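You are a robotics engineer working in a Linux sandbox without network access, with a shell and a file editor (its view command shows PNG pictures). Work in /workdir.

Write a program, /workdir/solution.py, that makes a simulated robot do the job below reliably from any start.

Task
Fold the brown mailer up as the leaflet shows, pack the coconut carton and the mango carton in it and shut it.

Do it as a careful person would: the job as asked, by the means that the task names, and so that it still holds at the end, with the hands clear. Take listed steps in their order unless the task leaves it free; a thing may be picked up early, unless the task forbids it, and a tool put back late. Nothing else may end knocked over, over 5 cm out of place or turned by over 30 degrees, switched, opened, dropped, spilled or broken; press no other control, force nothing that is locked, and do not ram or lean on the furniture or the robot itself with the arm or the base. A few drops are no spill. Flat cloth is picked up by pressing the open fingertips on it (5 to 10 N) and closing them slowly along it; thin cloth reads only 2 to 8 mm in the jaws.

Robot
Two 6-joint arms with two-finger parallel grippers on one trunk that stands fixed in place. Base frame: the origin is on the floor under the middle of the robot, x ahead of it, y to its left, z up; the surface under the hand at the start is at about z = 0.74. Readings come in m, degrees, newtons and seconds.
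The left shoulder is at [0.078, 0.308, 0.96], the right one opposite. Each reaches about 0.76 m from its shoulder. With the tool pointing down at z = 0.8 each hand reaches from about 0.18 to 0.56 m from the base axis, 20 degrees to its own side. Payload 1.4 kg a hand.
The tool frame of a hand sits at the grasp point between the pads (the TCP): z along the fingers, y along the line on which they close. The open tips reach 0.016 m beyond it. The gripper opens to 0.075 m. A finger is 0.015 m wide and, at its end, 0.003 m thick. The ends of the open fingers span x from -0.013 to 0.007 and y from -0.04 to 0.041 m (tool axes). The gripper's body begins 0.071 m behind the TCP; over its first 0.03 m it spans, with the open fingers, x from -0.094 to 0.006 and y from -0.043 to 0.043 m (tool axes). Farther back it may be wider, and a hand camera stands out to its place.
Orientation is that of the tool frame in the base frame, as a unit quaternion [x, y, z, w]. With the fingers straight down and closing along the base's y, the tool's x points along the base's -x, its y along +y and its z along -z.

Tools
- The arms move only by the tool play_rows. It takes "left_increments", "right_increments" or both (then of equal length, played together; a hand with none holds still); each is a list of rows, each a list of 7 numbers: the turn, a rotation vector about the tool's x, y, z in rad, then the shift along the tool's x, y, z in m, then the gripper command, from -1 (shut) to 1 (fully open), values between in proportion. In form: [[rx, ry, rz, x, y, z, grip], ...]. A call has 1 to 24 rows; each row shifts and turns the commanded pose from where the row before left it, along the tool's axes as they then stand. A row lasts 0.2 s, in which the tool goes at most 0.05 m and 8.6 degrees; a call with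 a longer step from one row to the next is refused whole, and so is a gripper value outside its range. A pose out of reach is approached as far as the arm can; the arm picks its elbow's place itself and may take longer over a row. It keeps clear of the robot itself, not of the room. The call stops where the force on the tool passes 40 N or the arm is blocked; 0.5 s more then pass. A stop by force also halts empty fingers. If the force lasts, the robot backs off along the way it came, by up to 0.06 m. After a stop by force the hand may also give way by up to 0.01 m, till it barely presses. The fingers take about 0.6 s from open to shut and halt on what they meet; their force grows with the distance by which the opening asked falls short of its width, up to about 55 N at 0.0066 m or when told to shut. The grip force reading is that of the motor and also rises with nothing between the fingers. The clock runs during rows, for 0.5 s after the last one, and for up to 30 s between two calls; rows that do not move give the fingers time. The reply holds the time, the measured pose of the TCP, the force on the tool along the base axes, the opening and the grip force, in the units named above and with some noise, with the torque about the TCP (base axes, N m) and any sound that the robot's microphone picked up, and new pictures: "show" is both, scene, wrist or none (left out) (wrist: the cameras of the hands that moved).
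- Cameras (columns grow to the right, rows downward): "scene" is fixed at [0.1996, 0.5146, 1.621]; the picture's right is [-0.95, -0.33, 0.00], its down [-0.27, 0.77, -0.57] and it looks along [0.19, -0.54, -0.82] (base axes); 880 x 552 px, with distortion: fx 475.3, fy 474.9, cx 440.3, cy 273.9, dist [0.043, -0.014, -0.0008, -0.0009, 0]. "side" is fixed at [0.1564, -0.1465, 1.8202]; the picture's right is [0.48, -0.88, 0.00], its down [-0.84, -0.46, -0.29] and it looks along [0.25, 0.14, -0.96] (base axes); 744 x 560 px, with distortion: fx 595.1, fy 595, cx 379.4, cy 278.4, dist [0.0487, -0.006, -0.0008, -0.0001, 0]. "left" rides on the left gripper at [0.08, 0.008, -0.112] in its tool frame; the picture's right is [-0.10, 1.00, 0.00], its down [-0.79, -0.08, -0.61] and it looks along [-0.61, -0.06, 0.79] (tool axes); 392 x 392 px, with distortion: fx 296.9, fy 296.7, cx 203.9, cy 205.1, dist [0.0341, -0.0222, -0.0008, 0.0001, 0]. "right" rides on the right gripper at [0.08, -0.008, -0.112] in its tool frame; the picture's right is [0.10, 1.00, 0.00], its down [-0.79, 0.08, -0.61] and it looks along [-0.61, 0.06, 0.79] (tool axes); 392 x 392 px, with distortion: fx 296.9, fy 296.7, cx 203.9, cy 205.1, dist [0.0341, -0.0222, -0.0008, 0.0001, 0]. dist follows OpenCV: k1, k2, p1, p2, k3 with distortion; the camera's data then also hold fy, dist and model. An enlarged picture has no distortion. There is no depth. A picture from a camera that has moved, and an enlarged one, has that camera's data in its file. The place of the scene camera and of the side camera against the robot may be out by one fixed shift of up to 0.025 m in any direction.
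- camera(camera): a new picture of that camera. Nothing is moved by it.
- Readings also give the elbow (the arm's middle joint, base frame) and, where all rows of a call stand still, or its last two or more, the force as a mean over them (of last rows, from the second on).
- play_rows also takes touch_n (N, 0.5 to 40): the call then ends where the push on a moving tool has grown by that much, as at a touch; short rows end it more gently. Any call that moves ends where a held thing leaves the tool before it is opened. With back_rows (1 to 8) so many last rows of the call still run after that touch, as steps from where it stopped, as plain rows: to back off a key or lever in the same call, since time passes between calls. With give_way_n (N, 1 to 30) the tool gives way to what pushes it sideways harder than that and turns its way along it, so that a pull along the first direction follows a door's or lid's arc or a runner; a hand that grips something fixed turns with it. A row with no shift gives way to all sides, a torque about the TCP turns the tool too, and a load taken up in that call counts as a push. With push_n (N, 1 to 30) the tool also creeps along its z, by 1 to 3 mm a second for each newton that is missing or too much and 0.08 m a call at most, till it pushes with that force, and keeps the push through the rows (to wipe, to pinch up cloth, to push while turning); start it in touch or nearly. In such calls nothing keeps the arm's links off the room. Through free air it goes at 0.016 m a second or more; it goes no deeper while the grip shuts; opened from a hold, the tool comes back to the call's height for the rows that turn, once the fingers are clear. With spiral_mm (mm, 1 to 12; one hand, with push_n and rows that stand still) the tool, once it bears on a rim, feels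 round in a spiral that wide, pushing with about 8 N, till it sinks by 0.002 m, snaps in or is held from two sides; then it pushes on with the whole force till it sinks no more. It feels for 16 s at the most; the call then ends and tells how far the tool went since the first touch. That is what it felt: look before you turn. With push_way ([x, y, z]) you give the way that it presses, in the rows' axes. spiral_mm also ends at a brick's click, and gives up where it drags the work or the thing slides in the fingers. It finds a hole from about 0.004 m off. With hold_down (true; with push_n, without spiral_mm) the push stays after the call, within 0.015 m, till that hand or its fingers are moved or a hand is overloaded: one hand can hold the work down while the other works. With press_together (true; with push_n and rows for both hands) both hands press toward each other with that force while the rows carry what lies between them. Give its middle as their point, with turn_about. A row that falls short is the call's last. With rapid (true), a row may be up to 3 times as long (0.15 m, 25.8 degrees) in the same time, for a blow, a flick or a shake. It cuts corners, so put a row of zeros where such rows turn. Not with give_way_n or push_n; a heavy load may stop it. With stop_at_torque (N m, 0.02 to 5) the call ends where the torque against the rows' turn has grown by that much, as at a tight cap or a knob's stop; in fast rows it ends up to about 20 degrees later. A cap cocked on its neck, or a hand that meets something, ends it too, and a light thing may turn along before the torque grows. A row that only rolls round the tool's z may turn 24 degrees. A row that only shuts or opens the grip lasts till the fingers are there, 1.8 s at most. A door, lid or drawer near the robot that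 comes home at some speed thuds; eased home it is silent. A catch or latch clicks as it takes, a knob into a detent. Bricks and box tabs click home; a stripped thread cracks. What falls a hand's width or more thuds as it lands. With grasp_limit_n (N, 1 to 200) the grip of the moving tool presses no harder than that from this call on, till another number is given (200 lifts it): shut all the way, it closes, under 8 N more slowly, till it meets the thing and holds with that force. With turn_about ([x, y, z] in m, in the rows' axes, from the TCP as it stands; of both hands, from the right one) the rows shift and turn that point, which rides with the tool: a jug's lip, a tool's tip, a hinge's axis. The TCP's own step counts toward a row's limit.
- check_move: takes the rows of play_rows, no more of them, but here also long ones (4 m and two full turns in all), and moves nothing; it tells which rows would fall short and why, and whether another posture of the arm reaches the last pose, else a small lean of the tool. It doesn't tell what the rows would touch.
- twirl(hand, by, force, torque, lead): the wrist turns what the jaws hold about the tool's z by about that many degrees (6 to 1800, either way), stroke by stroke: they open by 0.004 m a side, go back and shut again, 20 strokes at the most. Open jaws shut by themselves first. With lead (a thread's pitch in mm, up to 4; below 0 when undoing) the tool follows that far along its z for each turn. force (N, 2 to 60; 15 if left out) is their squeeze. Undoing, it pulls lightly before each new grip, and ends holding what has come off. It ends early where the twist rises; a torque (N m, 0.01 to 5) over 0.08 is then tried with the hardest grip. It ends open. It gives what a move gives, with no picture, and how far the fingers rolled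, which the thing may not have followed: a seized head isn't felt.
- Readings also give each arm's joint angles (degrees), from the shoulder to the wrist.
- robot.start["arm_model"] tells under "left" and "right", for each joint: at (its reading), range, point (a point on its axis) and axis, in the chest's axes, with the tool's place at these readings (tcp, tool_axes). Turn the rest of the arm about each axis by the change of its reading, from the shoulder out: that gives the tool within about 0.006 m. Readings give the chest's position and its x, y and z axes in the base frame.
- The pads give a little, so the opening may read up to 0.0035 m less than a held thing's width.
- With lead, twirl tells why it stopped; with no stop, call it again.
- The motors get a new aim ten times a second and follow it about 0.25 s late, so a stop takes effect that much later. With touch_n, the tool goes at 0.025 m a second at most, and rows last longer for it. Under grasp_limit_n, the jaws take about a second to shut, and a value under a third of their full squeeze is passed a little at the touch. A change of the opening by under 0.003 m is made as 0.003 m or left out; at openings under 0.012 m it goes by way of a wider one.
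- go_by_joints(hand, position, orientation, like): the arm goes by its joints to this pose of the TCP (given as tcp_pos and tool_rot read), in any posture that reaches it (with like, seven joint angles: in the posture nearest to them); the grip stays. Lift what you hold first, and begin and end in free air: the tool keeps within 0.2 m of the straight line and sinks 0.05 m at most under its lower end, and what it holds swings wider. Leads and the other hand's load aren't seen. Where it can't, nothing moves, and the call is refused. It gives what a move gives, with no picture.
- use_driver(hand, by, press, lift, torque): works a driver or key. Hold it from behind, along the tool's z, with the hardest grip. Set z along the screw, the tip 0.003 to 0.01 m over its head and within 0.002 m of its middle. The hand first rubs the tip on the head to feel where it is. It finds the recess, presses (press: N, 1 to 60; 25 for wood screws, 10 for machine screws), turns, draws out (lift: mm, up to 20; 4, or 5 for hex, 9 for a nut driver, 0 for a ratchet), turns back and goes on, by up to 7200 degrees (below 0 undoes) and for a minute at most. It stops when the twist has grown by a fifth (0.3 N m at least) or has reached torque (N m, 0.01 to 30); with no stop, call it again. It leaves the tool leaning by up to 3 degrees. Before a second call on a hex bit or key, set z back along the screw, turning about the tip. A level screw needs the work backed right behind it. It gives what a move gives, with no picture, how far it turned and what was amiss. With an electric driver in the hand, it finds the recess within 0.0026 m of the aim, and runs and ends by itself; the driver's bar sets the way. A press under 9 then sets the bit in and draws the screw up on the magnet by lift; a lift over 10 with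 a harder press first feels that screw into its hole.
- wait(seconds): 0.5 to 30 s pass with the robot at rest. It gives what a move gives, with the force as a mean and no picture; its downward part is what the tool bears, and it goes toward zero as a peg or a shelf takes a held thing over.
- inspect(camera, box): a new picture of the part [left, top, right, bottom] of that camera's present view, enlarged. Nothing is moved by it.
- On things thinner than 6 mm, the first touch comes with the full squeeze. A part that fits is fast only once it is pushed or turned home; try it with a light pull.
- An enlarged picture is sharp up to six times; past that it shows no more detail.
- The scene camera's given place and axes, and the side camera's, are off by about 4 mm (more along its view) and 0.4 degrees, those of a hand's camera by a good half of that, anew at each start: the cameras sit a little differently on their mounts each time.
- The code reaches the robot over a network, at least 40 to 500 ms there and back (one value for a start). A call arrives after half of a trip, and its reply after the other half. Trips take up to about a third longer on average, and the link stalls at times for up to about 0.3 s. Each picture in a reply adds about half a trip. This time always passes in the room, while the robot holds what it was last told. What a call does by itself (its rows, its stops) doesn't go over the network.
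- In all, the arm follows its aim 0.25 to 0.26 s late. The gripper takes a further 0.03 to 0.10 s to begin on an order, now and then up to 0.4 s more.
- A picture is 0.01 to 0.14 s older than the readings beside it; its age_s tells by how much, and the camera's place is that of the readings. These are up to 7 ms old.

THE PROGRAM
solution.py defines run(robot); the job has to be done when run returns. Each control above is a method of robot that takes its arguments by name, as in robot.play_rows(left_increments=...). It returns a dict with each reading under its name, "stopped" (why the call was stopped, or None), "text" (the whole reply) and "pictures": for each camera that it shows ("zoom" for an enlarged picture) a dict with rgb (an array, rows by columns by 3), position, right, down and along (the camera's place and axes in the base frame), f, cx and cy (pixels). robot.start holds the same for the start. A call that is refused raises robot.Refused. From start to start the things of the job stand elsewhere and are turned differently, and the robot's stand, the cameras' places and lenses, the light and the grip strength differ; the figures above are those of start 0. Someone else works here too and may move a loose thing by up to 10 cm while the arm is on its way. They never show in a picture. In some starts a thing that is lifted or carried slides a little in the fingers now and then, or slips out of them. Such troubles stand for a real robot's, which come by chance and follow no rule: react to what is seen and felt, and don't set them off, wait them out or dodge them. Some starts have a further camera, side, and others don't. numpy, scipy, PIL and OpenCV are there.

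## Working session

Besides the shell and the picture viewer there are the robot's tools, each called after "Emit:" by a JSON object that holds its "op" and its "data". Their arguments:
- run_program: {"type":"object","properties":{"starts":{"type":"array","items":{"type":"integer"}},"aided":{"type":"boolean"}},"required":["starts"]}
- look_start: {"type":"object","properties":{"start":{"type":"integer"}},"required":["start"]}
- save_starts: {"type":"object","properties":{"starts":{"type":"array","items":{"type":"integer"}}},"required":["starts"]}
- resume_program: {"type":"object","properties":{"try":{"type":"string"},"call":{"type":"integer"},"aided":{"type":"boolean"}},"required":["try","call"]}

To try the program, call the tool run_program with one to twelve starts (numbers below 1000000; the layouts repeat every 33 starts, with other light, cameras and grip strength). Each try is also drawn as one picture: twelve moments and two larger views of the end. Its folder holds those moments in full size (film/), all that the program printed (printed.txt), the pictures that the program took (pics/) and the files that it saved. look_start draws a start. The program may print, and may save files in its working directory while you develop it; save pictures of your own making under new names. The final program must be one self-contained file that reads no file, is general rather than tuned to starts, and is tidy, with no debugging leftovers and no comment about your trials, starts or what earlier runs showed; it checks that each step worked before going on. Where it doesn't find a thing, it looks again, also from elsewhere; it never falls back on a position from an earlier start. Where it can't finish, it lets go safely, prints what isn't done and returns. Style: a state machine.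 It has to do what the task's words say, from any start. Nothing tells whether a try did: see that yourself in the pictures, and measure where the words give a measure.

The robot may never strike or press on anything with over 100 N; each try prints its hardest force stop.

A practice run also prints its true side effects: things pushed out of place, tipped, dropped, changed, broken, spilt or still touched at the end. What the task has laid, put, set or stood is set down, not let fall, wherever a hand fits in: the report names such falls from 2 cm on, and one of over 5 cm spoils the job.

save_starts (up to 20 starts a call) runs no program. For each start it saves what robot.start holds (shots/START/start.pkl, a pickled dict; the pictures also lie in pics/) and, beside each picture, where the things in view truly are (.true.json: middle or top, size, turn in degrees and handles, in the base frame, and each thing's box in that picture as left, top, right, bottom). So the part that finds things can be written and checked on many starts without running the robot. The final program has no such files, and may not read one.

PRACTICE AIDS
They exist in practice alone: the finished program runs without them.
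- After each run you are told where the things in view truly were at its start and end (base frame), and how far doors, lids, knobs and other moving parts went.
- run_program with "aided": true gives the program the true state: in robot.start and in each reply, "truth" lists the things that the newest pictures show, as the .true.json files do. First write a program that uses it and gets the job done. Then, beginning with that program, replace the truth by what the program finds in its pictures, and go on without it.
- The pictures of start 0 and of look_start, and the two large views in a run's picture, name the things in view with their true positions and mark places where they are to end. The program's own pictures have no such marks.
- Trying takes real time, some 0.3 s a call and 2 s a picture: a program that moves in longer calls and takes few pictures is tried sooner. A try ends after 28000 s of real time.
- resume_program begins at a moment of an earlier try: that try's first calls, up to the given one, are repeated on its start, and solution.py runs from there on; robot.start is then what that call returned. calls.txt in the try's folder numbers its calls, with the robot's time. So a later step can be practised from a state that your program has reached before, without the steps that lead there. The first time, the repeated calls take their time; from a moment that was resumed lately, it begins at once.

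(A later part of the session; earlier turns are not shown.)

```bash
cd /workdir; cat src/c_fold.py; cat src/d_job.py
```

```text
# ---------------------------------------------------------------- the mailer's creases

HINGE_Z = CARD / 2
WALL_V, WALL = 56.5, 63.5           # creases of the front and back wall; their height
EAR_U, EAR = 89.5, 53.0             # creases of the ears; their length
SIDE_U, SIDE = 93.2, 63.1           # creases of the outer side walls; their height
RIM, INNER = 6.7, 62.0              # width of a side wall's top; height of the inner wall
LID, TUCK = 109.7, 58.0             # lengths of the lid and its tuck flap
WING_U, WING = 82.0, 54.0           # creases of the lid's wings; their width
RIGHT, BACK = np.eye(3)[:2]


class Crease:
    """A fold line: a point on it, the way its flap lies at 0 degrees, and the way it rises."""

    def __init__(self, point, out, rise):
        self.point, self.out, self.rise = (np.array(each, float) for each in (point, out, rise))

    def along(self, angle):
        return self.out * cosd(angle) + self.rise * sind(angle)

    def at(self, radius, angle, behind=0.0):
        """A point so far out on the flap, and so far behind its middle plane."""
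        return self.point + radius * self.along(angle) - behind * self.along(angle + 90)

    def beside(self, angle, radius, u):
        """The crease of a flap on this one's side edge."""
        return Crease([u, *self.at(radius, angle)[1:]], RIGHT, self.along(angle + 90))

    def astride(self, angle, camera):
        """Tool axes that point down this flap, with the camera toward one end of the crease."""
        z, x = -self.along(angle), np.cross(self.out, self.rise)
        x = x * np.sign(x @ camera)
        return np.stack([x, np.cross(z, x), z], axis=1)


FRONT_WALL = Crease([0, -WALL_V, HINGE_Z], -BACK, UP)
BACK_WALL = Crease([0, WALL_V, HINGE_Z], BACK, UP)
OUTER_WALL = Crease([SIDE_U, 0, HINGE_Z], RIGHT, UP)
LID_HINGE = Crease(BACK_WALL.at(62.9, 90), UP, -BACK)


def inner_wall(outer, rim, v):
    """The inner wall's crease, with the outer wall at one angle and its top at another to it."""
    point = OUTER_WALL.at(SIDE, outer) + RIM * OUTER_WALL.along(outer + rim)
    return Crease(point + v * BACK, RIGHT, UP)


def tuck_flap(lid, u):
    """The tuck flap's crease, with the lid so far from upright."""
    return Crease(LID_HINGE.at(LID, lid) + u * RIGHT, UP, -BACK)


def arc(first, last, step=8.0):
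    return np.linspace(first, last, int(abs(last - first) / step) + 2)


class Hand:
    """An arm in the mailer's frame, mirrored so that u grows toward that arm's own side."""

    def __init__(self, arm, box):
        self.arm, self.box = arm, box
        self.mirror = np.array([arm.side, 1.0, 1.0])

    def vector(self, direction):
        return self.box.axes @ (self.mirror * direction)

    def pose(self, point, axes, opening=0.0, finger=None, force=None):
        """The pose with the fingertips at a point; with finger, only the one on that side."""
        x, z = self.vector(axes[:, 0]), self.vector(axes[:, 2])
        y = np.cross(z, x)
        tip = self.box.world(self.mirror * point)
        if finger is not None:
            tip = tip - y * np.sign(y @ self.vector(finger)) * opening / 2
        pose = Pose(tip, np.stack([x, y, z], axis=1), opening)
        return pose if force is None else self.arm.exerting(pose, self.vector(force))

    def place(self, finger=None):
        """Where the fingertips are; with finger, only the one on that side."""
        tip, axes = self.arm.pose()[:2]
        if finger is not None:
            tip = tip + axes[:, 1] * np.sign(axes[:, 1] @ self.vector(finger)) * self.arm.gap() / 2
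        return self.mirror * self.box.local(tip)

    def axes(self):
        x, _, z = (self.mirror[:, None] * (self.box.axes.T @ self.arm.target().axes)).T
        return np.stack([x, np.cross(z, x), z], axis=1)

    def go(self, point, axes, opening=0.0, finger=None, **options):
        return self.arm.follow([self.pose(point, axes, opening, finger)], **options)

    def arrive(self, way, within=1.5):
        """Goes to the first pose in free air, then exactly to the last."""
        self.arm.follow(way[:1], step=40, rest=1)
        self.arm.learn()
        self.arm.follow(way[1:], step=20, rest=1)
        self.arm.settle(within)

    def come_down(self, point, axes, opening=0.0, finger=None, over=95.0):
        self.arrive([self.pose([*point[:2], z], axes, opening, finger) for z in (max(over, point[2]), point[2])])

    def rise(self, to=100.0):
        self.arm.shift(UP * max(0.0, to - self.place()[2]))

    def feel(self, point, axes, opening=0.0, finger=None):
        """Sets a fingertip down on what lies flat at a point; tells at what height that is."""
        self.go(np.array(point) - 5 * UP, axes, opening, finger, step=4, rest=2)
        return self.place(finger)[2]

    def press(self, u, v, axes, force=23.0):
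        """Holds the mailer's floor down with the closed fingertips."""
        self.come_down([u, v, 14], axes)
        level = self.feel([u, v, CARD], axes)
        self.arm.follow([self.pose([u, v, level], axes, force=-0.8 * force * UP)], step=4)
        self.arm.hold_down(force)

    def peel(self, crease, length, axes, push, height, opening=32.0):
        """Bends a flap up off the table by the friction of one finger's pad, pressed against its edge."""
        self.come_down(crease.at(length + 6, 0, -10), axes, opening, crease.out, over=40)
        level = self.feel(crease.at(length + 6, 0, HINGE_Z), axes, opening, crease.out) - HINGE_Z - 1.5
        way = [(length + 3, 0), (length - 15, 0)]
        way += [(np.sqrt(length ** 2 - lift ** 2) - push, lift) for lift in (1, 3, 5, 7, *np.arange(9, height + 1, 3))]
        self.arm.follow([self.pose(crease.at(radius, 0, -level - lift), axes, opening, crease.out)
                         for radius, lift in way], step=4, rest=4)

    def scoop(self, crease, length, angle, camera, opening=32.0):
        """Gets one finger under a flap that stands a little open, and swings it up between the jaws."""
        axes = crease.astride(min(angle, 52), camera)
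        self.go(crease.at(length + 14, 0, -18), self.axes(), opening, crease.out, step=12)
        self.come_down(crease.at(length + 8, 0, -10), axes, opening, crease.out, over=12)
        level = self.feel(crease.at(length + 8, 0, 0), axes, opening, crease.out) - HINGE_Z
        way = [self.pose(crease.at(radius, 0, -level - lift), axes, opening, crease.out)
               for radius, lift in ((length + 4, 1.5), (length - 12, 1.5))]
        way += [self.pose(crease.at(length - 14, a, 1), crease.astride(max(a, 52), camera), opening, crease.out)
                for a in arc(10, angle)]
        self.arm.follow(way, step=6)


# ---------------------------------------------------------------- the job

ROLL_AXES, ROLL_V = attitude(270, 45, 270), 23.0    # the hand leans clear of the upright lid
JAW_ROOT = np.array([6.5, 0.0, -73.0])              # where the jaws cross, from the fingertips


class Job:
    def __init__(self, robot):
        self.link = Link(robot)
        self.arms = [Arm(self.link, "left"), Arm(self.link, "right")]
        self.box = None

    def hands(self, side=1):
        """The hand of that side, and the other."""
        left, right = (Hand(arm, self.box) for arm in self.arms)
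        return (right, left) if side > 0 else (left, right)

    def park(self, arm):
        tip = arm.target().tip
        arm.move([*tip[:2], max(tip[2], 150)])
        arm.move([300, -400 * arm.side, 200], attitude(180), step=45)

    def wrist_view(self, arm):
        picture = self.link.call("camera", camera=arm.name)["pictures"][arm.name]
        view = View(picture)
        tip, axes = arm.reading()
        view.hide(tip + hand_shape(arm.gap()) @ axes.T, 9)
        return view

    def calibrate(self, doubt=20.0):
        calibration = Calibration(self.arms, self.box, doubt)
        for side in (-1, 1):
            for u, v, z, camera, lean, toward in (
                    (110, 0, 130, 270, 0, 0), (30, -110, 70, 0, 12, 270), (40, -10, 70, 0, 15, 270),
                    (100, -50, 60, 0, 45, 0), (130, 85, 60, 270, 12, 0), (90, 30, 70, 270, 40, 275),
                    (215, 0, 60, 270, 12, 0), (130, 0, 80, 270, 60, 345), (80, 0, 70, 270, 25, 270),
                    (20, 30, 80, 315, 0, 0)):
                hand = self.hands(side)[0]
                hand.go([u, v, z], attitude(camera, lean, toward), OPEN, rest=2)
                calibration.add(hand.arm, self.wrist_view(hand.arm))
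                self.box = calibration.frame
            self.park(hand.arm)

    def start_front_wall(self):
        """Peels up the right front ear and lifts the front wall by it."""
        hand, holder = self.hands(1)
        holder.press(22, 28, attitude(270, 22, 0))
        ear, axes = FRONT_WALL.beside(0, 26, EAR_U), attitude(270, 14, 0)
        hand.go(ear.at(45, 0, -100), axes, 32, step=40)
        hand.peel(ear, EAR, axes, 25, 30)

        def pose(angle, opening, radius=26):
            ear = FRONT_WALL.beside(angle, 38, EAR_U)
            return hand.pose(ear.at(radius, 52), ear.astride(52, FRONT_WALL.along(angle)), opening)

        hand.scoop(ear, EAR, 52, -BACK)
        hand.arm.follow([pose(0, 12)], step=5)
        hand.arm.follow([pose(0, 0)], rest=3)
        hand.arm.follow([pose(angle, 0) for angle in arc(0, 36, 4)], rest=5)
        hand.arm.follow([pose(angle, 0) for angle in arc(36, 17, 6)] + [pose(17, 24)] * 2 + [pose(17, 24, 75)], step=12)
        hand.rise(70)

    def bend_front_wall(self, rest, over, dwell):
        """Pushes the front wall from its rest to an angle with one finger's pad."""
        hand, holder = self.hands(1)
        crease = Crease([24, -WALL_V, HINGE_Z], -BACK, UP)

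        def pose(angle, load=1.0, clear=0.0):
            axes = spin(RIGHT, 14) @ attitude(0, 36, 0)
            tip = crease.at(WALL, angle, 1) - 10 * crease.along(76) if angle < 76 else crease.at(WALL - 10, angle, 1)
            force = 4.5 * crease.along(angle + 90) - np.interp(angle, (40, 76), (2, 0)) * crease.along(angle)
            tip[2] = max(tip[2], 5.5)
            return hand.pose(tip - clear * BACK, axes, np.interp(angle, (30, 90), (50, 30)), crease.out, load * force)

        start = pose(rest, 0, 10)
        hand.arrive([start.moved((90 - start.tip[2]) * UP), start.moved(8 * UP)], 2.0)
        hand.arm.follow([start], step=4)
        for part in np.array_split(arc(rest, over), 5):
            hand.arm.follow([pose(angle) for angle in part], step=6)
        self.link.call("wait", seconds=dwell)
        hand.arm.follow([pose(angle, np.interp(angle, (over * 0.7, over), (0, 1))) for angle in arc(over, over * 0.5)], step=8)
        hand.arm.shift(hand.vector([25, -4, 50]))

    def flatten_front_ear(self, wall):
        """Presses the bent ear flat again, near its foot, where that leaves the wall standing."""
        hand, holder = self.hands(1)
        ear, axes = FRONT_WALL.beside(wall, 13, EAR_U), attitude(270, 14, 0)
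        hand.come_down(ear.at(42, 45), axes, over=60)
        hand.go(ear.at(42, 0, 4), axes, step=5, rest=12)
        hand.rise(70)

    def turn_front_ear(self, side, wall=85.0, over=150.0):
        """Pushes the ear round near its foot, where that doesn't tip the wall, far enough that it will stay."""
        hand, holder = self.hands(side)
        ear = FRONT_WALL.beside(wall, 8, EAR_U)

        def pose(angle, load=0.0):
            axes = attitude(np.interp(angle, (30, 150), (205, 250)), 17, np.interp(angle, (0, 90, 150), (295, 355, 385)))
            tip = ear.at(39, angle, np.interp(angle, (0, 70), (4.5, 7.5)))
            return hand.pose([*tip[:2], np.interp(angle, (60, 150), (9, 7))], axes, force=load * ear.along(angle + 90))

        hand.arrive([pose(-55).moved(70 * UP), pose(-55)], 2.0)
        for part in np.array_split(arc(-45, over), 6):
            hand.arm.follow([pose(angle, 2.2) for angle in part], step=8)
        self.link.call("wait", seconds=6)
        hand.arm.follow([pose(angle) for angle in arc(over - 10, 72, 15)], step=12)
        hand.rise(85)

    def turn_back_ear(self, side):
        """Turns the ear over like a page, far enough that it will stay upright."""
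        hand, holder = self.hands(side)
        ear = BACK_WALL.beside(0, 30, EAR_U)
        hand.go(ear.at(45, 0, -100), attitude(270, 14, 0), 32, step=40)
        hand.peel(ear, EAR, attitude(270, 14, 0), 25, 30)
        hand.scoop(ear, EAR, 52, -BACK)

        def pose(angle, load):
            axes = attitude(270, np.interp(angle, (52, 85), (38, 12)), 0)
            return hand.pose(ear.at(44, angle, 1.3), axes, 32, RIGHT, load * ear.along(angle + 90))

        hand.arm.follow([pose(angle, 1.8) for angle in arc(56, 150)], step=8, rest=2)
        self.link.call("wait", seconds=6)
        hand.arm.follow([pose(angle, 0) for angle in arc(140, 80, 15)], step=12)
        hand.rise(85)

    def bend_side(self, side, over=80.0):
        """Peels up a side strip and swings it nearly upright, so that it stays half up."""
        hand, holder = self.hands(side)
        flap, axes = inner_wall(0, 0, -5), attitude(270, 14, 0)
        hand.go(flap.at(50, 0, -100), axes, 32, step=40)
        hand.peel(flap, INNER, axes, 22, 48)
        hand.scoop(flap, INNER, 26, -BACK)

        def pose(outer, inner, load):
            flap = inner_wall(outer, inner / 3, np.interp(outer, (10, 50), (-5, -14)))
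            lean = np.interp(outer + inner, (52, 100), (38, 8))
            axes = spin(RIGHT, np.interp(outer, (10, 45), (0, 28))) @ attitude(270, lean, 0)
            return hand.pose(flap.at(46, outer + inner, 1.3), axes, 32, RIGHT, load * flap.along(outer + inner + 90))

        hand.arm.stroke([pose(outer, np.interp(outer, (4, 20), (28, 35)), 1.0) for outer in arc(4, over, 6)], 5, 10)
        self.link.call("wait", seconds=6)
        hand.arm.follow([pose(outer, np.interp(outer, (40, over), (8, 30)), 0) for outer in arc(over - 6, 36, 10)], step=15)
        hand.rise(140)

    def nudge_front_wall(self, side):
        """Pushes the front wall upright from outside, as far as its ears let it."""
        hand, holder = self.hands(side)
        crease, axes = Crease([72, -WALL_V, HINGE_Z], -BACK, UP), attitude(215, 17, 330)
        hand.come_down(crease.at(52, 62), axes, over=110)
        hand.arm.follow([hand.pose(crease.at(52, angle, 4.5), axes, force=2 * BACK) for angle in arc(70, 95)], step=5, rest=3)
        hand.arm.follow([hand.pose(crease.at(52, 72, 4.5), axes)], step=6)
        hand.rise(110)

    def back_ear_pose(self, hand, angle, lean, opening=0.0, lift=0.0, press=0.0, ear=76):
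        point = BACK_WALL.beside(angle, 40, EAR_U).at(31 + lift, ear)
        axes = spin(BACK_WALL.along(angle), 90 - ear) @ attitude(270, lean, 270)
        return hand.pose(point, axes, opening, force=-press * UP)

    def turn_back_wall(self, start, end, lean):
        """The left hand takes the back wall by its ear and turns it up."""
        hand, holder = self.hands(-1)
        hand.arrive([self.back_ear_pose(hand, start, lean, 46, lift, ear=88) for lift in (55, 0)], 2.0)
        hand.arm.follow([self.back_ear_pose(hand, start, lean, opening) for opening in (14, 0)], step=4, rest=4, grasp_limit_n=200)
        for part in np.array_split(arc(start, end, 4), 3):
            hand.arm.follow([self.back_ear_pose(hand, angle, angle - start + lean) for angle in part], step=6)

    def raise_back_wall(self):
        hand, holder = self.hands(-1)
        start = 0
        while start < 33:
            end = start + 52
            self.turn_back_wall(start, end, 2)
            self.link.call("wait", seconds=6)
            rest = 0.63 * (end - 16)
            hand.arm.follow([self.back_ear_pose(hand, angle, angle - start + 2) for angle in arc(end, rest + 3)], step=8)
            hand.arm.follow([self.back_ear_pose(hand, rest + 3, rest - start + 5, 46, ear=ear) for ear in (76, 88)])
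            start = rest
        self.turn_back_wall(start, 89, start - 37)
        hand.arm.follow([self.back_ear_pose(hand, 89, 52, press=6)], step=4, rest=2)
        holder.rise(135)

    def roll_pose(self, hand, outer, inner, load=0.0, drag=0.0):
        """The hand with its inner finger's back on the inner wall, near the wall's edge."""
        flap, angle = inner_wall(outer, inner / 2, ROLL_V), outer + inner
        tip = flap.at(INNER, angle) + flap.at(-17, max(angle, 90), 3.5) - flap.point
        opening = np.interp(inner, (100, 125), (OPEN, SIDE_U + 3 - tip[0]))
        return hand.pose(tip, ROLL_AXES, opening, -RIGHT, load * flap.along(angle + 90) - drag * UP)

    def roll_side(self, side, rest=40.0):
        """One finger carries the inner wall over the ears and down; the other meets it outside the outer wall."""
        hand, holder = self.hands(side)
        start = self.roll_pose(hand, rest - 6, 16).moved(hand.vector(10 * RIGHT))
        hand.arrive([start.moved(60 * UP), start], 3.0)
        way = [self.roll_pose(hand, outer, np.interp(outer, (rest, rest + 15, 88), (18, 35, 40)), 1.0)
               for outer in arc(rest, 88)]
        way += [self.roll_pose(hand, 90, inner, np.interp(inner, (40, 110, 130), (1.5, 2.5, 0)),
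                               np.interp(inner, (110, 130), (0, 2.5))) for inner in arc(46, 165)]
        hand.arm.stroke(way, 9, 7, grasp_limit_n=25)

    def seat_side(self, side):
        """Squeezes the rolled wall so that its tabs stand over their slots, and presses its top with the jaws' root."""
        hand, holder = self.hands(side)
        arm, clicks = hand.arm, self.link.clicks

        def bear(force, opening, height=18):
            pose = hand.pose([SIDE_U - RIM / 2, ROLL_V, height], ROLL_AXES, opening)
            arm.follow([arm.exerting(pose, force * hand.vector([0, 0.15, -1]), JAW_ROOT)], step=6, rest=2)

        for height in (18, 23, 28):
            bear(4, 16, height)
            arm.grip(0, 4, grasp_limit_n=25)
            if arm.gap() < 11.5:
                break
        else:
            raise Failed("the inner wall won't stand upright")
        arm.grip(0, 1, grasp_limit_n=8)
        told = 8.0
        for _ in range(9):
            latched = self.link.clicks >= clicks + 2
            if latched and arm.force()[2] > 21:
                break
            told += np.clip(30 - arm.force()[2], -8, 8)
            bear(told, 14 if latched else 0)
        if self.link.clicks == clicks:
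            raise Failed("the tabs won't go into their slots")
        bear(told * 0.6, 14)
        arm.grip(0, 3, grasp_limit_n=25)

    def let_go_of_side(self, side):
        hand, _ = self.hands(side)
        hand.arm.follow([hand.arm.exerting(hand.arm.target(), -3 * UP, JAW_ROOT)], step=6)
        hand.arm.grip(30, grasp_limit_n=200)
        hand.arm.shift(hand.vector([0, -45, 95]), step=15)

    def grasp_of(self, carton):
        """The arm, the tool's axes and its lean with which a carton is best taken across its width."""
        def merit(choice):
            arm, axes, lean = choice
            room = min(arm.room(Pose(carton.origin + height * UP, axes)) for height in (7, 70))
            return min(room, 15) - lean / 10

        return max(((arm, attitude(camera, lean, camera), lean) for arm in self.arms
                    for camera in (carton.yaw, carton.yaw + 180) for lean in (0, 12, 24, 36)), key=merit)

    def pack(self, carton, level):
        """Sets a carton down in the middle of the box, on what is so high there."""
        arm, axes, lean = self.grasp_of(carton)
        hand, _ = self.hands(arm.side)
        grasp = Pose(carton.origin + 8 * UP, axes, OPEN)
        hand.arrive([grasp.moved(80 * UP), grasp])
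        arm.grip(0, 8, grasp_limit_n=10)
        if not 40 < arm.gap() < 50:
            raise Failed("the carton isn't in the hand")
        arm.shift(100 * UP, step=15)
        axes = attitude(0, lean, 0)
        hand.go([150, -25, 115], axes, step=20)
        hand.arrive([hand.pose([0, -8, 110], axes), hand.pose([0, -2, level + 20], axes)])
        hand.go([0, -2, level + 4], axes, step=4, rest=2)
        arm.grip(56, grasp_limit_n=200)
        hand.go([0, -6, 110], axes, 56, step=15)
        hand.go([170, -35, 130], axes, 56)

    def fold_tuck(self):
        """Takes the tuck flap by its corner and turns it forward, while the lid gives way backward."""
        hand, holder = self.hands(1)

        def pose(lid, tuck, opening=0.0, back=0.0, load=0.0):
            axes = spin(RIGHT, lid + tuck) @ attitude(0, 35, 0)
            tip = tuck_flap(lid, 48).at(24, lid + tuck) - back * axes[:, 2]
            return hand.pose(tip, axes, opening, force=-load * LID_HINGE.along(lid + 90))

        hand.go([170, -10, 190], attitude(300, 30, 330), 50)
        hand.arrive([pose(0, 0, 50, 65), pose(0, 0, 50)], 2.0)
        hand.arm.grip(0, 4, grasp_limit_n=200)
        hand.arm.stroke([pose(-30 * share, 112 * share, load=2) for share in np.linspace(0.08, 1, 16)], 4, 8)
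        self.link.call("wait", seconds=6)
        hand.arm.follow([pose(-10, 64), pose(-10, 64, 40)], step=8, rest=2)
        hand.arm.follow([pose(-10, 64, 40, 70)])

    def tuck_wings(self, lid=-10.0):
        """Both hands turn the wings in, and then draw the lid down by them until they are inside the walls."""
        def pose(hand, lid, wing, yaw, opening=0.0, back=0.0, load=0.0, down=0.0):
            tilt = np.interp(yaw, (0, 60), (min(lid, 0), min(lid, 6)))
            axes = spin(RIGHT, tilt) @ spin(UP, -yaw) @ attitude(0, 66, 0)
            flap = LID_HINGE.beside(lid, 72, WING_U)
            tip = flap.at(27, wing, 1.3 * (opening > 0)) - back * axes[:, 2]
            outer = -flap.along(yaw + 90) if load else None
            return hand.pose(tip, axes, opening, outer, load * flap.along(wing + 90) - down * UP)

        hands = self.hands(1)
        for hand in hands:
            hand.arrive([pose(hand, lid, 0, 0, 56, 55), pose(hand, lid, 0, 0, 56)], 2.0)
        ways = [[(lid, 0, 0, 0)] * 4,
                [(np.interp(wing, (0, 78), (lid, 5)), wing, wing, 0, 0, 0, 1) for wing in arc(0, 78, 5)],
                [(5, wing, yaw, opening, 0, 3, 1) for wing, yaw, opening in (
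                    (80, 78, 12), (86, 72, 28), (92, 62, 45), (98, 48, 60), (102, 30, 70), (104, 12, 70), (104, -4, 70))],
                [(angle, 104, -4, 70, 0, 4, 2) for angle in arc(5, 55, 4)]]
        for way in ways:
            for part in np.array_split(np.arange(len(way)), 2):
                self.link.together({hand.arm: [pose(hand, *way[k]) for k in part] for hand in hands}, 6)
        self.link.call("wait", seconds=5)
        self.link.together({hand.arm: [hand.arm.target().moved(hand.vector([45, 0, 25]))] for hand in hands}, 10)

    def drag(self, spots, frames, force=7.0):
        """Slides the flat blank through the frames with each hand's fingertips pressed on a spot of it."""
        ways = {}
        for arm, spot in zip(self.arms, spots):
            axes = attitude(180 + 15 * arm.side)
            tips = [frame.world([*spot, 0]) for frame in frames]
            arm.follow([Pose(tips[0] + 110 * UP, axes)], step=40, rest=1)
            arm.learn()
            arm.move(tips[0] + 20 * UP, rest=1)
            arm.settle(2.0)
            arm.touch(-35 * UP)
            lag = 1.5 * force * unit(tips[-1] - tips[-2])
            tips = tips[:1] * 4 + tips[1:] + [tips[-1] + lag] * 3 + tips[-1:]
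            ways[arm] = [Pose(tip + arm.target().tip[2] * UP, axes) for tip in tips]
        self.link.play({arm: arm.rows(way, 0, 1) for arm, way in ways.items()}, push_n=force)
        for arm in self.arms:
            arm.stay_on_line(arm.aim, arm.sent, -UP, force / STIFFNESS)
        self.link.play({arm: arm.rows([way[-1].moved(100 * UP)], 0, 4) for arm, way in ways.items()})
```

```bash
cd /workdir; cat src/b_see.py; cat dev/harness.py; cat dev/build.py; cat dev/last.sh; cat dev/geo.py
```

```text
# ---------------------------------------------------------------- pictures

CARD = 2.6              # thickness of the board
# Edges of the right half of the flat blank against the table, counter-clockwise; then its slots.
BLANK_EDGES = (
    [(11, -120.3), (90.5, -120.3), (90.5, -118.5), (118, -116.5), (142.5, -102), (142.5, -64), (139, -60.4)],
    [(143, -58.4), (157.3, -58.4), (157.3, -54.5), (224.8, -51.2), (224.8, -41)],
    [(224.8, -19), (224.8, 19)],
    [(224.8, 41), (224.8, 51.2), (157.3, 54.5), (157.3, 58.4), (143, 58.4)],
    [(139, 60.4), (142.5, 64), (142.5, 102), (118, 116.5), (100, 117.8)],
    [(100, 128.5), (110, 136), (120, 146), (128, 157), (136, 170), (136, 205), (82, 224.5), (82, 230.5)],
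    [(77, 232), (77, 266), (75, 275), (70, 282), (62, 286), (55, 287), (0, 287)],
    [(84.4, 18), (84.4, 42), (88.9, 42), (88.9, 18), (84.4, 18)],
    [(84.4, -42), (84.4, -18), (88.9, -18), (88.9, -42), (84.4, -42)],
)
# A finger's section: distance from its tip, reach of its slanted side, thickness.
FINGER_SHAPE = ((0, -5, 3), (8, -13, 4), (30, -36, 8), (42, -50, 14), (60, -76, 22), (68, -94, 25), (78, -94, 25))


def edge_samples(lines, step):
    """Points along the lines and their mirror images, with outward normals."""
    points, normals = [], []
    for line in lines:
        for a, b in zip(np.array(line, float), np.array(line[1:], float)):
            count = int(np.linalg.norm(b - a) / step)
            du, dv = unit(b - a)
            for share in (np.arange(count) + 0.5) / max(count, 1):
                u, v = a + share * (b - a)
                points += [(u, v, CARD), (-u, v, CARD)]
                normals += [(dv, -du, 0), (-dv, -du, 0)]
    return np.array(points), np.array(normals)


BLANK_POINTS, BLANK_NORMALS = edge_samples(BLANK_EDGES, 4.0)


def hand_shape(gap):
    """Convex pieces of a gripper, from its fingertips in tool axes."""
    pieces = [[(x, sign * (gap / 2 + y), -back) for back, slant, thick in pair
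               for x in (slant, 6.5) for y in (0, thick)]
              for sign in (1, -1) for pair in zip(FINGER_SHAPE, FINGER_SHAPE[1:])]
    pieces.append([(x, y, z) for x in (-94, 6) for y in (-46, 46) for z in (-117, -78)])
    return np.array(pieces, float)


class Camera:
    """A pinhole camera with distortion; the rows of axes are right, down and along."""

    def __init__(self, origin, axes, lens):
        self.origin, self.axes, self.lens = origin, axes, lens

    @classmethod
    def of(cls, picture):
        lens = (picture["f"], picture.get("fy", picture["f"]), picture["cx"], picture["cy"],
                *picture.get("dist", (0, 0, 0, 0, 0)))
        return cls(np.array(picture["position"]) * 1000 - TABLE,
                   np.array([picture["right"], picture["down"], picture["along"]]), lens)

    def moved(self, change, pivot):
        turn = rotation(change[:3])
        return Camera(pivot + turn @ (self.origin - pivot) + change[3:], self.axes @ turn.T, self.lens)

    def depth(self, points):
        return (points - self.origin) @ self.axes[2]

    def project(self, points):
        fx, fy, cx, cy, k1, k2, p1, p2, k3 = self.lens
        seen = (points - self.origin) @ self.axes.T
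        depth = np.maximum(seen[..., 2], 5.0)
        x, y = seen[..., 0] / depth, seen[..., 1] / depth
        r2 = np.minimum(x * x + y * y, 1.5)
        scale = 1 + r2 * (k1 + r2 * (k2 + r2 * k3))
        return np.stack([fx * (x * scale + 3 * p2 * x * x + 2 * p1 * x * y + p2 * y * y) + cx,
                         fy * (y * scale + 3 * p1 * y * y + 2 * p2 * x * y + p1 * x * x) + cy], axis=-1)


class View:
    """A picture, its camera, and where the robot hides the scene in it."""

    def __init__(self, picture):
        self.rgb = np.asarray(picture["rgb"])
        self.camera = Camera.of(picture)
        self.log = np.log(cv2.GaussianBlur(self.rgb.astype(np.float32), (0, 0), 1.0) + 4)
        red, green, blue = np.moveaxis(self.log, 2, 0)
        self.cardness = 3 * green - red - blue
        self.hidden = np.zeros(self.rgb.shape[:2], np.uint8)

    def hide(self, pieces, margin):
        mask = np.zeros_like(self.hidden)
        for piece in pieces:
            outline = np.clip(self.camera.project(piece), -5000, 5000).astype(np.int32)
            cv2.fillConvexPoly(mask, cv2.convexHull(outline), 1)
        self.hidden |= cv2.dilate(mask, np.ones((2 * margin + 1,) * 2, np.uint8))

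    def sample(self, image, pixels):
        return map_coordinates(image, [pixels[..., 1], pixels[..., 0]], order=1, mode="nearest")

    def clear(self, pixels):
        return map_coordinates(self.hidden, [pixels[..., 1], pixels[..., 0]], order=0, cval=1) == 0


def across_edges(camera, points, normals):
    """Pixels of edge points on the table, and the outward directions across the edges there."""
    pixels = camera.project(points)
    along = camera.project(points + np.cross(UP, normals)) - pixels
    across = along[:, ::-1] * [1, -1] / np.linalg.norm(along, axis=1, keepdims=True)
    outward = np.sign(((camera.project(points + normals) - pixels) * across).sum(axis=1))
    return pixels, across * outward[:, None]


def peak(profiles):
    """Place (in samples, between them too) and height of each row's maximum."""
    index = profiles[:, 1:-1].argmax(axis=1) + 1
    before, top, after = (profiles[np.arange(len(index)), index + k] for k in (-1, 0, 1))
    return index + np.clip((after - before) / np.maximum(4 * top - 2 * before - 2 * after, 1e-6), -1, 1), top


def fit_outline(view, frame, pivot, start, spread, windows):
    """The change of the camera's pose that lays the flat blank's outline on its picture.

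    Returns the change, its information matrix, and how many of how many edge points agree."""
    points, normals = frame.world(BLANK_POINTS), BLANK_NORMALS @ frame.axes.T
    change = np.array(start, float)
    for window in windows:
        camera = view.camera.moved(change, pivot)
        pixels, across = across_edges(camera, points, normals)
        seen = view.clear(pixels) & (camera.depth(points) > 50)
        if seen.sum() < 20:
            return change, np.zeros((6, 6)), 0, 1
        pixels, across = pixels[seen], across[seen]
        offsets = np.arange(-window - 2, window + 2.1, 0.5)
        grid = pixels[:, None] + offsets[:, None] * across[:, None]
        values, clear = view.sample(view.cardness, grid), view.clear(grid)
        place, height = peak((values[:, :-4] - values[:, 4:]) * (clear[:, :-4] & clear[:, 4:]))
        found = height > 0.08
        edges = (pixels + (offsets[2] + place[:, None] / 2) * across)[found]
        used, across = points[seen][found], across[found]

        def misfit(x):
            off = ((view.camera.moved(x, pivot).project(used) - edges) * across).sum(axis=1)
            return np.r_[off, (x - start) / spread * window / 4]

        fit = least_squares(misfit, change, loss="cauchy", f_scale=window / 6, x_scale=spread)
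        change = fit.x
    return change, fit.jac.T @ fit.jac * 2, int((np.abs(fit.fun[:-6]) < 1.2).sum()), int(seen.sum())


def coarse_turn(view, frame, change, pivot, reach):
    """Adds to a camera's change the pan and tilt, of up to reach pixels, that best match the outline."""
    camera = view.camera.moved(change, pivot)
    points = frame.world(BLANK_POINTS)
    pixels, across = across_edges(camera, points, BLANK_NORMALS @ frame.axes.T)
    ahead = camera.depth(points) > 50
    steps = np.arange(-reach, reach + 1, 3)
    slides = np.stack(np.meshgrid(steps, steps), axis=-1).reshape(-1, 1, 2)
    inner, outer = pixels[ahead] - 5 * across[ahead] + slides, pixels[ahead] + 5 * across[ahead] + slides
    contrast = np.clip(view.sample(view.cardness, inner) - view.sample(view.cardness, outer), -0.3, 0.3)
    right, down = slides[(contrast * view.clear(inner) * view.clear(outer)).sum(axis=1).argmax(), 0]
    turn = (camera.axes[0] * down - camera.axes[1] * right) / camera.lens[0]
    return change + np.r_[turn, np.cross(turn, pivot - camera.origin)]


class Calibration:
    """Both arms' error models and the flat blank's place, from hand-camera pictures of the blank."""

    def __init__(self, arms, frame, doubt):
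        self.arms, self.first, self.frame = arms, frame, frame
        self.size = len(ARM_SPREAD)
        self.normal = np.diag(1 / np.r_[ARM_SPREAD, ARM_SPREAD, doubt / 250, doubt, doubt] ** 2)
        self.pull = np.zeros(2 * self.size + 3)
        self.values = self.pull.copy()

    def add(self, arm, view):
        """Takes in one picture; tells whether the blank was recognised in it."""
        tip, axes = arm.reading()
        terms = np.zeros((6, len(self.values)))
        first = self.size * self.arms.index(arm)
        terms[:, first:first + self.size] = error_terms(arm.side, tip, axes)
        terms[:, -3] = -np.r_[UP, np.cross(UP, tip - self.first.origin)]
        terms[3:5, -2:] = -np.eye(2)
        expected = terms @ self.values
        spread = np.array([0.06] * 3 + [10.0] * 3)
        for start in (expected, coarse_turn(view, self.first, expected, tip, 48)):
            change, information, agree, seen = fit_outline(view, self.first, tip, start, spread,
                                                           (24, 18, 13, 9, 6, 4, 3, 3))
            if agree > max(50, 0.75 * seen):
                break
        else:
            return False
        weight = np.linalg.inv(np.linalg.inv(information) + np.diag([0.0035 ** 2] * 3 + [0.6 ** 2] * 3))
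        self.normal += terms.T @ weight @ terms
        self.pull += terms.T @ weight @ change
        self.values = np.linalg.solve(self.normal, self.pull)
        for k, each in enumerate(self.arms):
            each.model = self.values[k * self.size:(k + 1) * self.size]
        yaw, x, y = self.values[-3:]
        self.frame = Frame(self.first.x + x, self.first.y + y, self.first.yaw + np.degrees(yaw))
        return True


# ======== DEV HARNESS ========
import pickle, base64, zlib, time as _time
np.set_printoptions(precision=1, suppress=True, linewidth=170)
OUT = {}; DATA = []
def say(*a):
    with open('log.txt', 'a') as f: print(*a, file=f)
def truth(r): return {t['name'].replace('brown mailer', 'm'): t for t in r.get('truth') or []}
SHORT = {'m front wall': 'front', 'm back wall': 'back', 'm lid': 'lid', 'm tuck flap': 'tuck'}
for _n, _s in (('left', 'L'), ('right', 'R')):
    SHORT.update({f'm {_n} outer wall': 'out' + _s, f'm {_n} wall top': 'top' + _s, f'm {_n} inner wall': 'in' + _s,
                  f'm {_n} front ear': 'fe' + _s, f'm {_n} back ear': 'be' + _s, f'm {_n} lid wing': 'w' + _s})
def true_angles(r): return {SHORT.get(k, k): v['now'] for k, v in truth(r).items() if 'now' in v}
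def true_frame(r):
    t = truth(r); m = t.get('m')
    if not m: return None
    yaw = m['yaw']
    for a, b in (('right inner wall', 'left inner wall'), ('right outer wall', 'left outer wall')):
        if 'm ' + a in t and 'm ' + b in t and (a[6] == 'o' or max(abs(v['now']) for k, v in t.items() if 'now' in v) < 1):
            key = 'pivot' if a[6] == 'o' else 'centre'
            d = np.array(t['m ' + a][key]) - t['m ' + b][key]; yaw = np.degrees(np.arctan2(d[1], d[0])); break
    return Frame(m['centre'][0] * 1000, m['centre'][1] * 1000, yaw)
def state_text(r):
    m = truth(r).get('m')
    return ('[%d %d %d %.0f/%d] ' % (*np.round(np.array(m['centre']) * 1000 - TABLE), m['yaw'], m['tilt']) if m else '') + \
        ' '.join(f'{k}={v:.0f}' for k, v in sorted(true_angles(r).items()) if abs(v) > 1.5)
class Dev:
    told = False; all = False; job = None; quiet = False; count = 0; last = ''
def other(arm):
    o = [a for a in Dev.job.arms if a is not arm][0]; F = o.force() @ (Dev.job.box or Frame(0, 0, 0)).axes
    return ' |O %.0f %.0f %.0f' % tuple(F) if np.linalg.norm(F) > 6 else ''
_call = Link.call
def call(self, name, **kw):
    r = _call(self, name, **kw); Dev.count += 1; job = Dev.job
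    if name == 'play_rows' and job is not None:
        for arm in job.arms:
            if arm.name + '_increments' in kw:
                DATA.append((arm.side, arm.sent, arm.reading(), arm.force(), np.array(r[arm.name + '_torque']), bool(r['stopped']), Dev.count))
                tip, axes = arm.pose()[:2]; B = job.box or Frame(0, 0, 0)
                f = lambda v, n=0: ' '.join(f'{x:.{n}f}' for x in v)
                st = state_text(r); snd = [l[:150] for l in r['text'].split('\n') if any(w in l.lower() for w in ('sound', 'click', 'hear', 'thud')) or arm.name + ' hand out of reach' in l]
                line = f"#{Dev.count} {r['time_s']:.0f}s {arm.name[0]} tip {f(B.local(tip))} |e {f((tip - arm.target()[0]) @ B.axes)} |F {f(arm.force() @ B.axes)} |g {arm.gap():.0f}" + other(arm) + \
                    (' STOP' if r['stopped'] else '') + (' ' + str(r['stopped'])[:260 if not Dev.told else 70] if r['stopped'] and 'touch_n' not in kw else '') + ' ' + ' '.join(snd)
                Dev.told = Dev.told or bool(r['stopped'] and 'touch_n' not in kw)
                if Dev.quiet and not (r['stopped'] and 'touch_n' not in kw) and not snd:
                    with open('full.txt', 'a') as g: print(line, st, file=g)
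                    continue
                with open('full.txt', 'a') as g: print(line, st, file=g)
                if len(kw[arm.name + '_increments']) > 2 or st != Dev.last or r['stopped'] or Dev.all: say(line, st if st != Dev.last else '')
                Dev.last = st
    return r
Link.call = call
def snap(name, cam='side', at=(0, 20, 40), half=200):
    job = Dev.job
    if DRY: return
    c, size = job.dev_cams[cam]; P = job.box.world(at)
    px = c.project(P); w = half * c.lens[0] / c.depth(P); H, W = size
    box = [max(0, px[0] - w), max(0, px[1] - w * H / W), min(W, px[0] + w), min(H, px[1] + w * H / W)]
    r = job.link.call('inspect', camera=cam, box=[int(b) for b in box])
    keep(name, r['pictures']['zoom']); say('snap', name, state_text(r)); Dev.last = state_text(r)
def keep(name, picture):
    job = Dev.job
    OUT[name] = dict(picture, truth=job.link.readings.get('truth'), box=job.box and (job.box.x, job.box.y, job.box.yaw),
                     arms=[(a.reading(), a.gap(), a.model.copy()) for a in job.arms])
def pack_state(job):
    robot = job.link.robot; job.link.robot = None; job.link.readings.pop('pictures', None)
    import io
    class P(pickle.Pickler):
        def reducer_override(self, o):
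            if isinstance(o, type) and o.__module__ == Job.__module__: return (eval, (o.__name__, 'G'))
            return NotImplemented
    def enc(o, memo={}):
        if isinstance(o, (list, tuple)): return (list if isinstance(o, list) else tuple)(enc(x, memo) for x in o)
        if isinstance(o, dict): return {k: enc(v, memo) for k, v in o.items()}
        if type(o).__module__ == Job.__module__:
            if id(o) not in memo:
                memo[id(o)] = d = {'__cls__': type(o).__name__}; d.update(enc(o.__dict__, memo))
            return memo[id(o)]
        return o
    blob = pickle.dumps((enc(job, {}), Dev.count)); job.link.robot = robot
    return blob
def unpack_state(blob, robot):
    memo = {}
    def dec(o):
        if isinstance(o, (list, tuple)): return type(o)(dec(x) for x in o)
        if isinstance(o, dict):
            if '__cls__' not in o: return {k: dec(v) for k, v in o.items()}
            if id(o) not in memo:
                memo[id(o)] = x = object.__new__(globals()[o['__cls__']])
                x.__dict__.update({k: dec(v) for k, v in o.items() if k != '__cls__'})
            return memo[id(o)]
        return o
    data, Dev.count = pickle.loads(blob); job = dec(data); job.link.robot = robot
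    return job
def mark(name):
    if DRY: return
    open(f'ck_{name}.pkl', 'wb').write(pack_state(Dev.job)); say(f'== ck {name} call {Dev.count}')
DRY = False
def dev_job(robot):
    if RESUME: job = unpack_state(zlib.decompress(base64.b64decode(RESUME)), robot)
    else:
        job = Job(robot)
        job.dev_cams = {k: (Camera.of(p), p['rgb'].shape[:2]) for k, p in robot.start.get('pictures', {}).items() if k in ('side', 'scene')}
    for a in job.arms:
        if not hasattr(a, 'strain'): a.strain = np.zeros(6)
    if not hasattr(job.link, 'clicks'): job.link.clicks = 0
    Dev.job = job
    return job
def run(robot):
    job = dev_job(robot)
    try: experiment(job)
    except Failed as e: say('FAILED', e)
    finally: pickle.dump(OUT, open('out.pkl', 'wb')); pickle.dump(DATA, open('data.pkl', 'wb'))
def tipsnap(name, arm, half=36):
    if DRY: return
    r = Dev.job.link.call('inspect', camera=arm.name, box=[int(np.clip(v, 0, 392)) for v in (204 - half, 181 - half * 0.75, 204 + half, 181 + half * 0.75)])
    keep(name, r['pictures']['zoom'])
def relocate(job):
    if DRY: return
    job.box = true_frame(job.link.call('wait', seconds=0.5)) or job.box
def angle(job, name, default):
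    return default if DRY else true_angles(job.link.readings).get(name, default)
def note(job, label=''):
    if not DRY: say(label, state_text(job.link.call('wait', seconds=0.5)))
def wristsnap(name, arm, at, half=40):
    if DRY: return
    job = Dev.job
    pic = job.link.call('camera', camera=arm.name)['pictures'][arm.name]
    cam = Camera.of(pic).moved(error_terms(arm.side, *arm.reading()) @ arm.model, arm.reading()[0])
    P = job.box.world(at); px = cam.project(P); w = half * cam.lens[0] / cam.depth(P)
    r = job.link.call('inspect', camera=arm.name, box=[int(np.clip(v, 0, 392)) for v in (px[0] - w, px[1] - w * 0.75, px[0] + w, px[1] + w * 0.75)])
    keep(name, r['pictures']['zoom']); say('snap', name, state_text(r))
def true_carton(job, name):
    if DRY: return Frame(420, 380 if name == 'coconut' else -400, 30)
    t = truth(job.link.call('camera', camera='side' if 'side' in job.dev_cams else 'scene')).get(name + ' carton') or truth(job.link.call('camera', camera='scene'))[name + ' carton']
    say(name, t['centre'], t['yaw'], t['tilt'])
    return Frame(t['centre'][0] * 1000, t['centre'][1] * 1000, t['yaw'])
"""build.py exp.py [run ckname]"""
import sys,glob,base64,zlib,pickle
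src=''.join(open(f).read() for f in sorted(glob.glob('/workdir/src/*.py')))
res='None'
if len(sys.argv)>2:
    d=sorted(glob.glob('/workdir/runs/%s*'%sys.argv[2]))[0]; b=open(f'{d}/ck_{sys.argv[3]}.pkl','rb').read()
    res=repr(base64.b64encode(zlib.compress(b)).decode()); print('resume try',d.split('/')[-1],'call',pickle.loads(b)[1])
open('/workdir/solution.py','w').write(src+open('/workdir/dev/harness.py').read()+'RESUME = '+res+'\n'+open(sys.argv[1]).read())
#!/bin/bash
d=$(ls -d /workdir/runs/* | tail -1); echo $d; cat $d/log.txt | tail -${1:-60} | sed -E "s/(${2:-zzz})=-?[0-9]+ ?//g" | cut -c1-${3:-330}
"""fast offline clearance in the mailer's frame (mm), right-hand convention"""
import sys; sys.path.insert(0,'/workdir/dev')
import numpy as np, cv2, functools
import model as M
from scipy.spatial import ConvexHull
exec(open('/workdir/src/a_base.py').read())
np.set_printoptions(precision=1,suppress=True,linewidth=170)
def _pts(o,step=5):
    o=np.array(o,float); P=[a+(b-a)*t for a,b in zip(o,np.roll(o,-1,0)) for t in np.arange(0,1,3/np.linalg.norm(b-a))]
    g=np.mgrid[o[:,0].min():o[:,0].max():step+2,o[:,1].min():o[:,1].max():step+2].reshape(2,-1).T
    P+=[p for p in g if cv2.pointPolygonTest(o.astype(np.float32),tuple(p),False)>0]
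    return np.c_[np.array(P),np.full(len(P),1.3)]
PP={n:_pts(v[3]) for n,v in M.PAN.items()}
def cloud(ang,names):
    F=M.card_frames(ang); return np.vstack([PP[n]@F[n][0].T+F[n][1] for n in names])
@functools.lru_cache(None)
def hand(gap):
    P={k:v*1000-[0,0,16] for k,v in M.hand_parts(gap,'right').items()}
    P['j5']=M.cyl((-44,0,-182),(-44,0,-225),34)
    E=[np.unique(ConvexHull(v).equations.round(4),axis=0) for v in P.values()]; n=max(map(len,E))
    return list(P),np.array([np.vstack([e]+[e[:1]]*(n-len(e))) for e in E]),list(P.values())
def clear(tip,axes,gap,C,skip=0,who=False):
    names,E,_=hand(gap); Q=(C-tip)@axes
    if skip: Q=Q[Q[:,2]<-skip]
    Q=Q[(Q[:,2]<30)&(np.abs(Q[:,1])<80+gap/2)&(np.abs(Q[:,0])<135)]
    if not len(Q): return (30,'') if who else 30
    d=(E[...,:3]@Q.T+E[...,3:]).max(1).min(1)-1.3
    return (min(d.min(),30),names[d.argmin()]) if who else min(d.min(),30)
def low(tip,axes,gap):
    n,_,V=hand(gap); return min((v@axes[2]).min() for k,v in zip(n,V) if k[-2:]!='_0')+tip[2]
def hcloud(tip,axes,gap):
    return _hc(gap)@axes.T+tip
@functools.lru_cache(None)
def _hc(gap):
    P=[]
    for v in hand(gap)[2]:
        for s in ConvexHull(v).simplices:
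            a,b,c=v[s]; n=int(max(np.linalg.norm(a-b),np.linalg.norm(a-c),np.linalg.norm(b-c))/9)+1
            P+=[a+(b-a)*i/n+(c-a)*j/n for i in range(n+1) for j in range(n+1-i)]
    P=np.array(P); return P[np.unique((P/5).round(),axis=0,return_index=True)[1]]
def room(tip,axes,x,side=1,y=0,yaw=-90):
    B=Frame(x,y,yaw); return posture(side,B.world(tip),B.axes@axes)[1]
def show(ang,hands,x=400,views=((200,30),(180,0),(90,0)),fn='/tmp/a.png',half=.2,yaw=-90):
    B=Frame(x,0,yaw); H={}
    for h,(tip,axes,gap) in hands.items():
        R=B.axes@axes; H[h]=((B.world(tip)+TABLE-16*R[:,2])/1000,R,gap)
    im=M.view(M.Frame([x/1000,0],yaw),ang,H,views,half=half)
    if fn: cv2.imwrite(fn,im)
    return im
def mirror(u,v,z,cam,lean=0,to=0): return np.array([-u,v,z],float),attitude(180-cam,lean,180-to)
from scipy.spatial import cKDTree
def _tube(p,q,r):
    d=unit(q-p); a=unit(np.cross(d,[.3,.5,.81])); b=np.cross(d,a); t=np.arange(16)*np.pi/8
    ring=r*(np.outer(np.cos(t),a)+np.outer(np.sin(t),b)); s=np.linspace(0,1,int(np.linalg.norm(q-p)/14)+2)
    return np.vstack([((p+s[:,None]*(q-p))[:,None]+ring).reshape(-1,3),p+ring*.5,q+ring*.5])
def acloud(side,tip,axes,gap,x=365,y=0):
    """whole arm as points in the mailer's frame (unmirrored), and joint room"""
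    B=Frame(x,y,-90); J,rm=posture(side,B.world(tip),B.axes@axes)
    E,K,W=J[2][0],J[3][0],J[4][0]; l=J[3][1]; a5=J[4][1]
    P=np.vstack([_tube(E,K,36),_tube(K-36*l,K+36*l,36),_tube(W+30*a5,W+100*a5,32),_tube(K,W+60*a5,30)])
    return np.vstack([B.local(P),hcloud(tip,axes,round(gap))]),rm
def find_holder(work,cards,us,vs,cams,leans=((0,0),),gap=0,x=365,top=8,z=2.6):
    """work: right-hand poses (tip,axes,gap); cards: point clouds. Holder is the left hand (own-side u)."""
    T=cKDTree(np.vstack([acloud(1,*w,x)[0] for w in work])); C=np.vstack(cards); res=[]
    for u in us:
      for v in vs:
        for cam in cams:
          for lean,to in leans:
            tip,A=mirror(u,v,z,cam,lean,to); P,rm=acloud(-1,tip,A,gap,x)
            if rm<0: continue
            c=clear(tip,A,gap,C[C[:,2]>6]); 
            if c<0: continue
            d=T.query(P,distance_upper_bound=40)[0].min()
            res.append((round(min(d,40)),round(c),round(rm),u,v,cam,lean,to))
    res.sort(key=lambda r:-min(r[0]-6,r[1],r[2]*1.5,14)+0.03*r[6]+0.02*r[3])
    for r in res[:top]: print('hands %d card %d room %d | u %d v %d cam %d lean %d to %d'%r)
exec(open('/workdir/src/c_fold.py').read().replace('CARD / 2','1.3'))
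def fpose(point,axes,gap,finger):
    y=axes[:,1]; return np.array(point)-y*np.sign(y@finger)*gap/2,axes,gap

def traced(labels,hand='right',x=378,zmax=75):
    import pickle
    B=Frame(x,0,-90); out=[]
    for l,h,p,R,g in pickle.load(open('/tmp/dry/trace.pkl','rb')):
        if l in labels and h==hand:
            t=B.local(p*1000-TABLE+16*R[:,2]); A=B.axes.T@R
            if h=='left': t=t*[-1,1,1]; A=np.diag([-1,1,1])@A@np.diag([1,-1,1])
            if t[2]<zmax: out.append((t,A,g))
    return out
```

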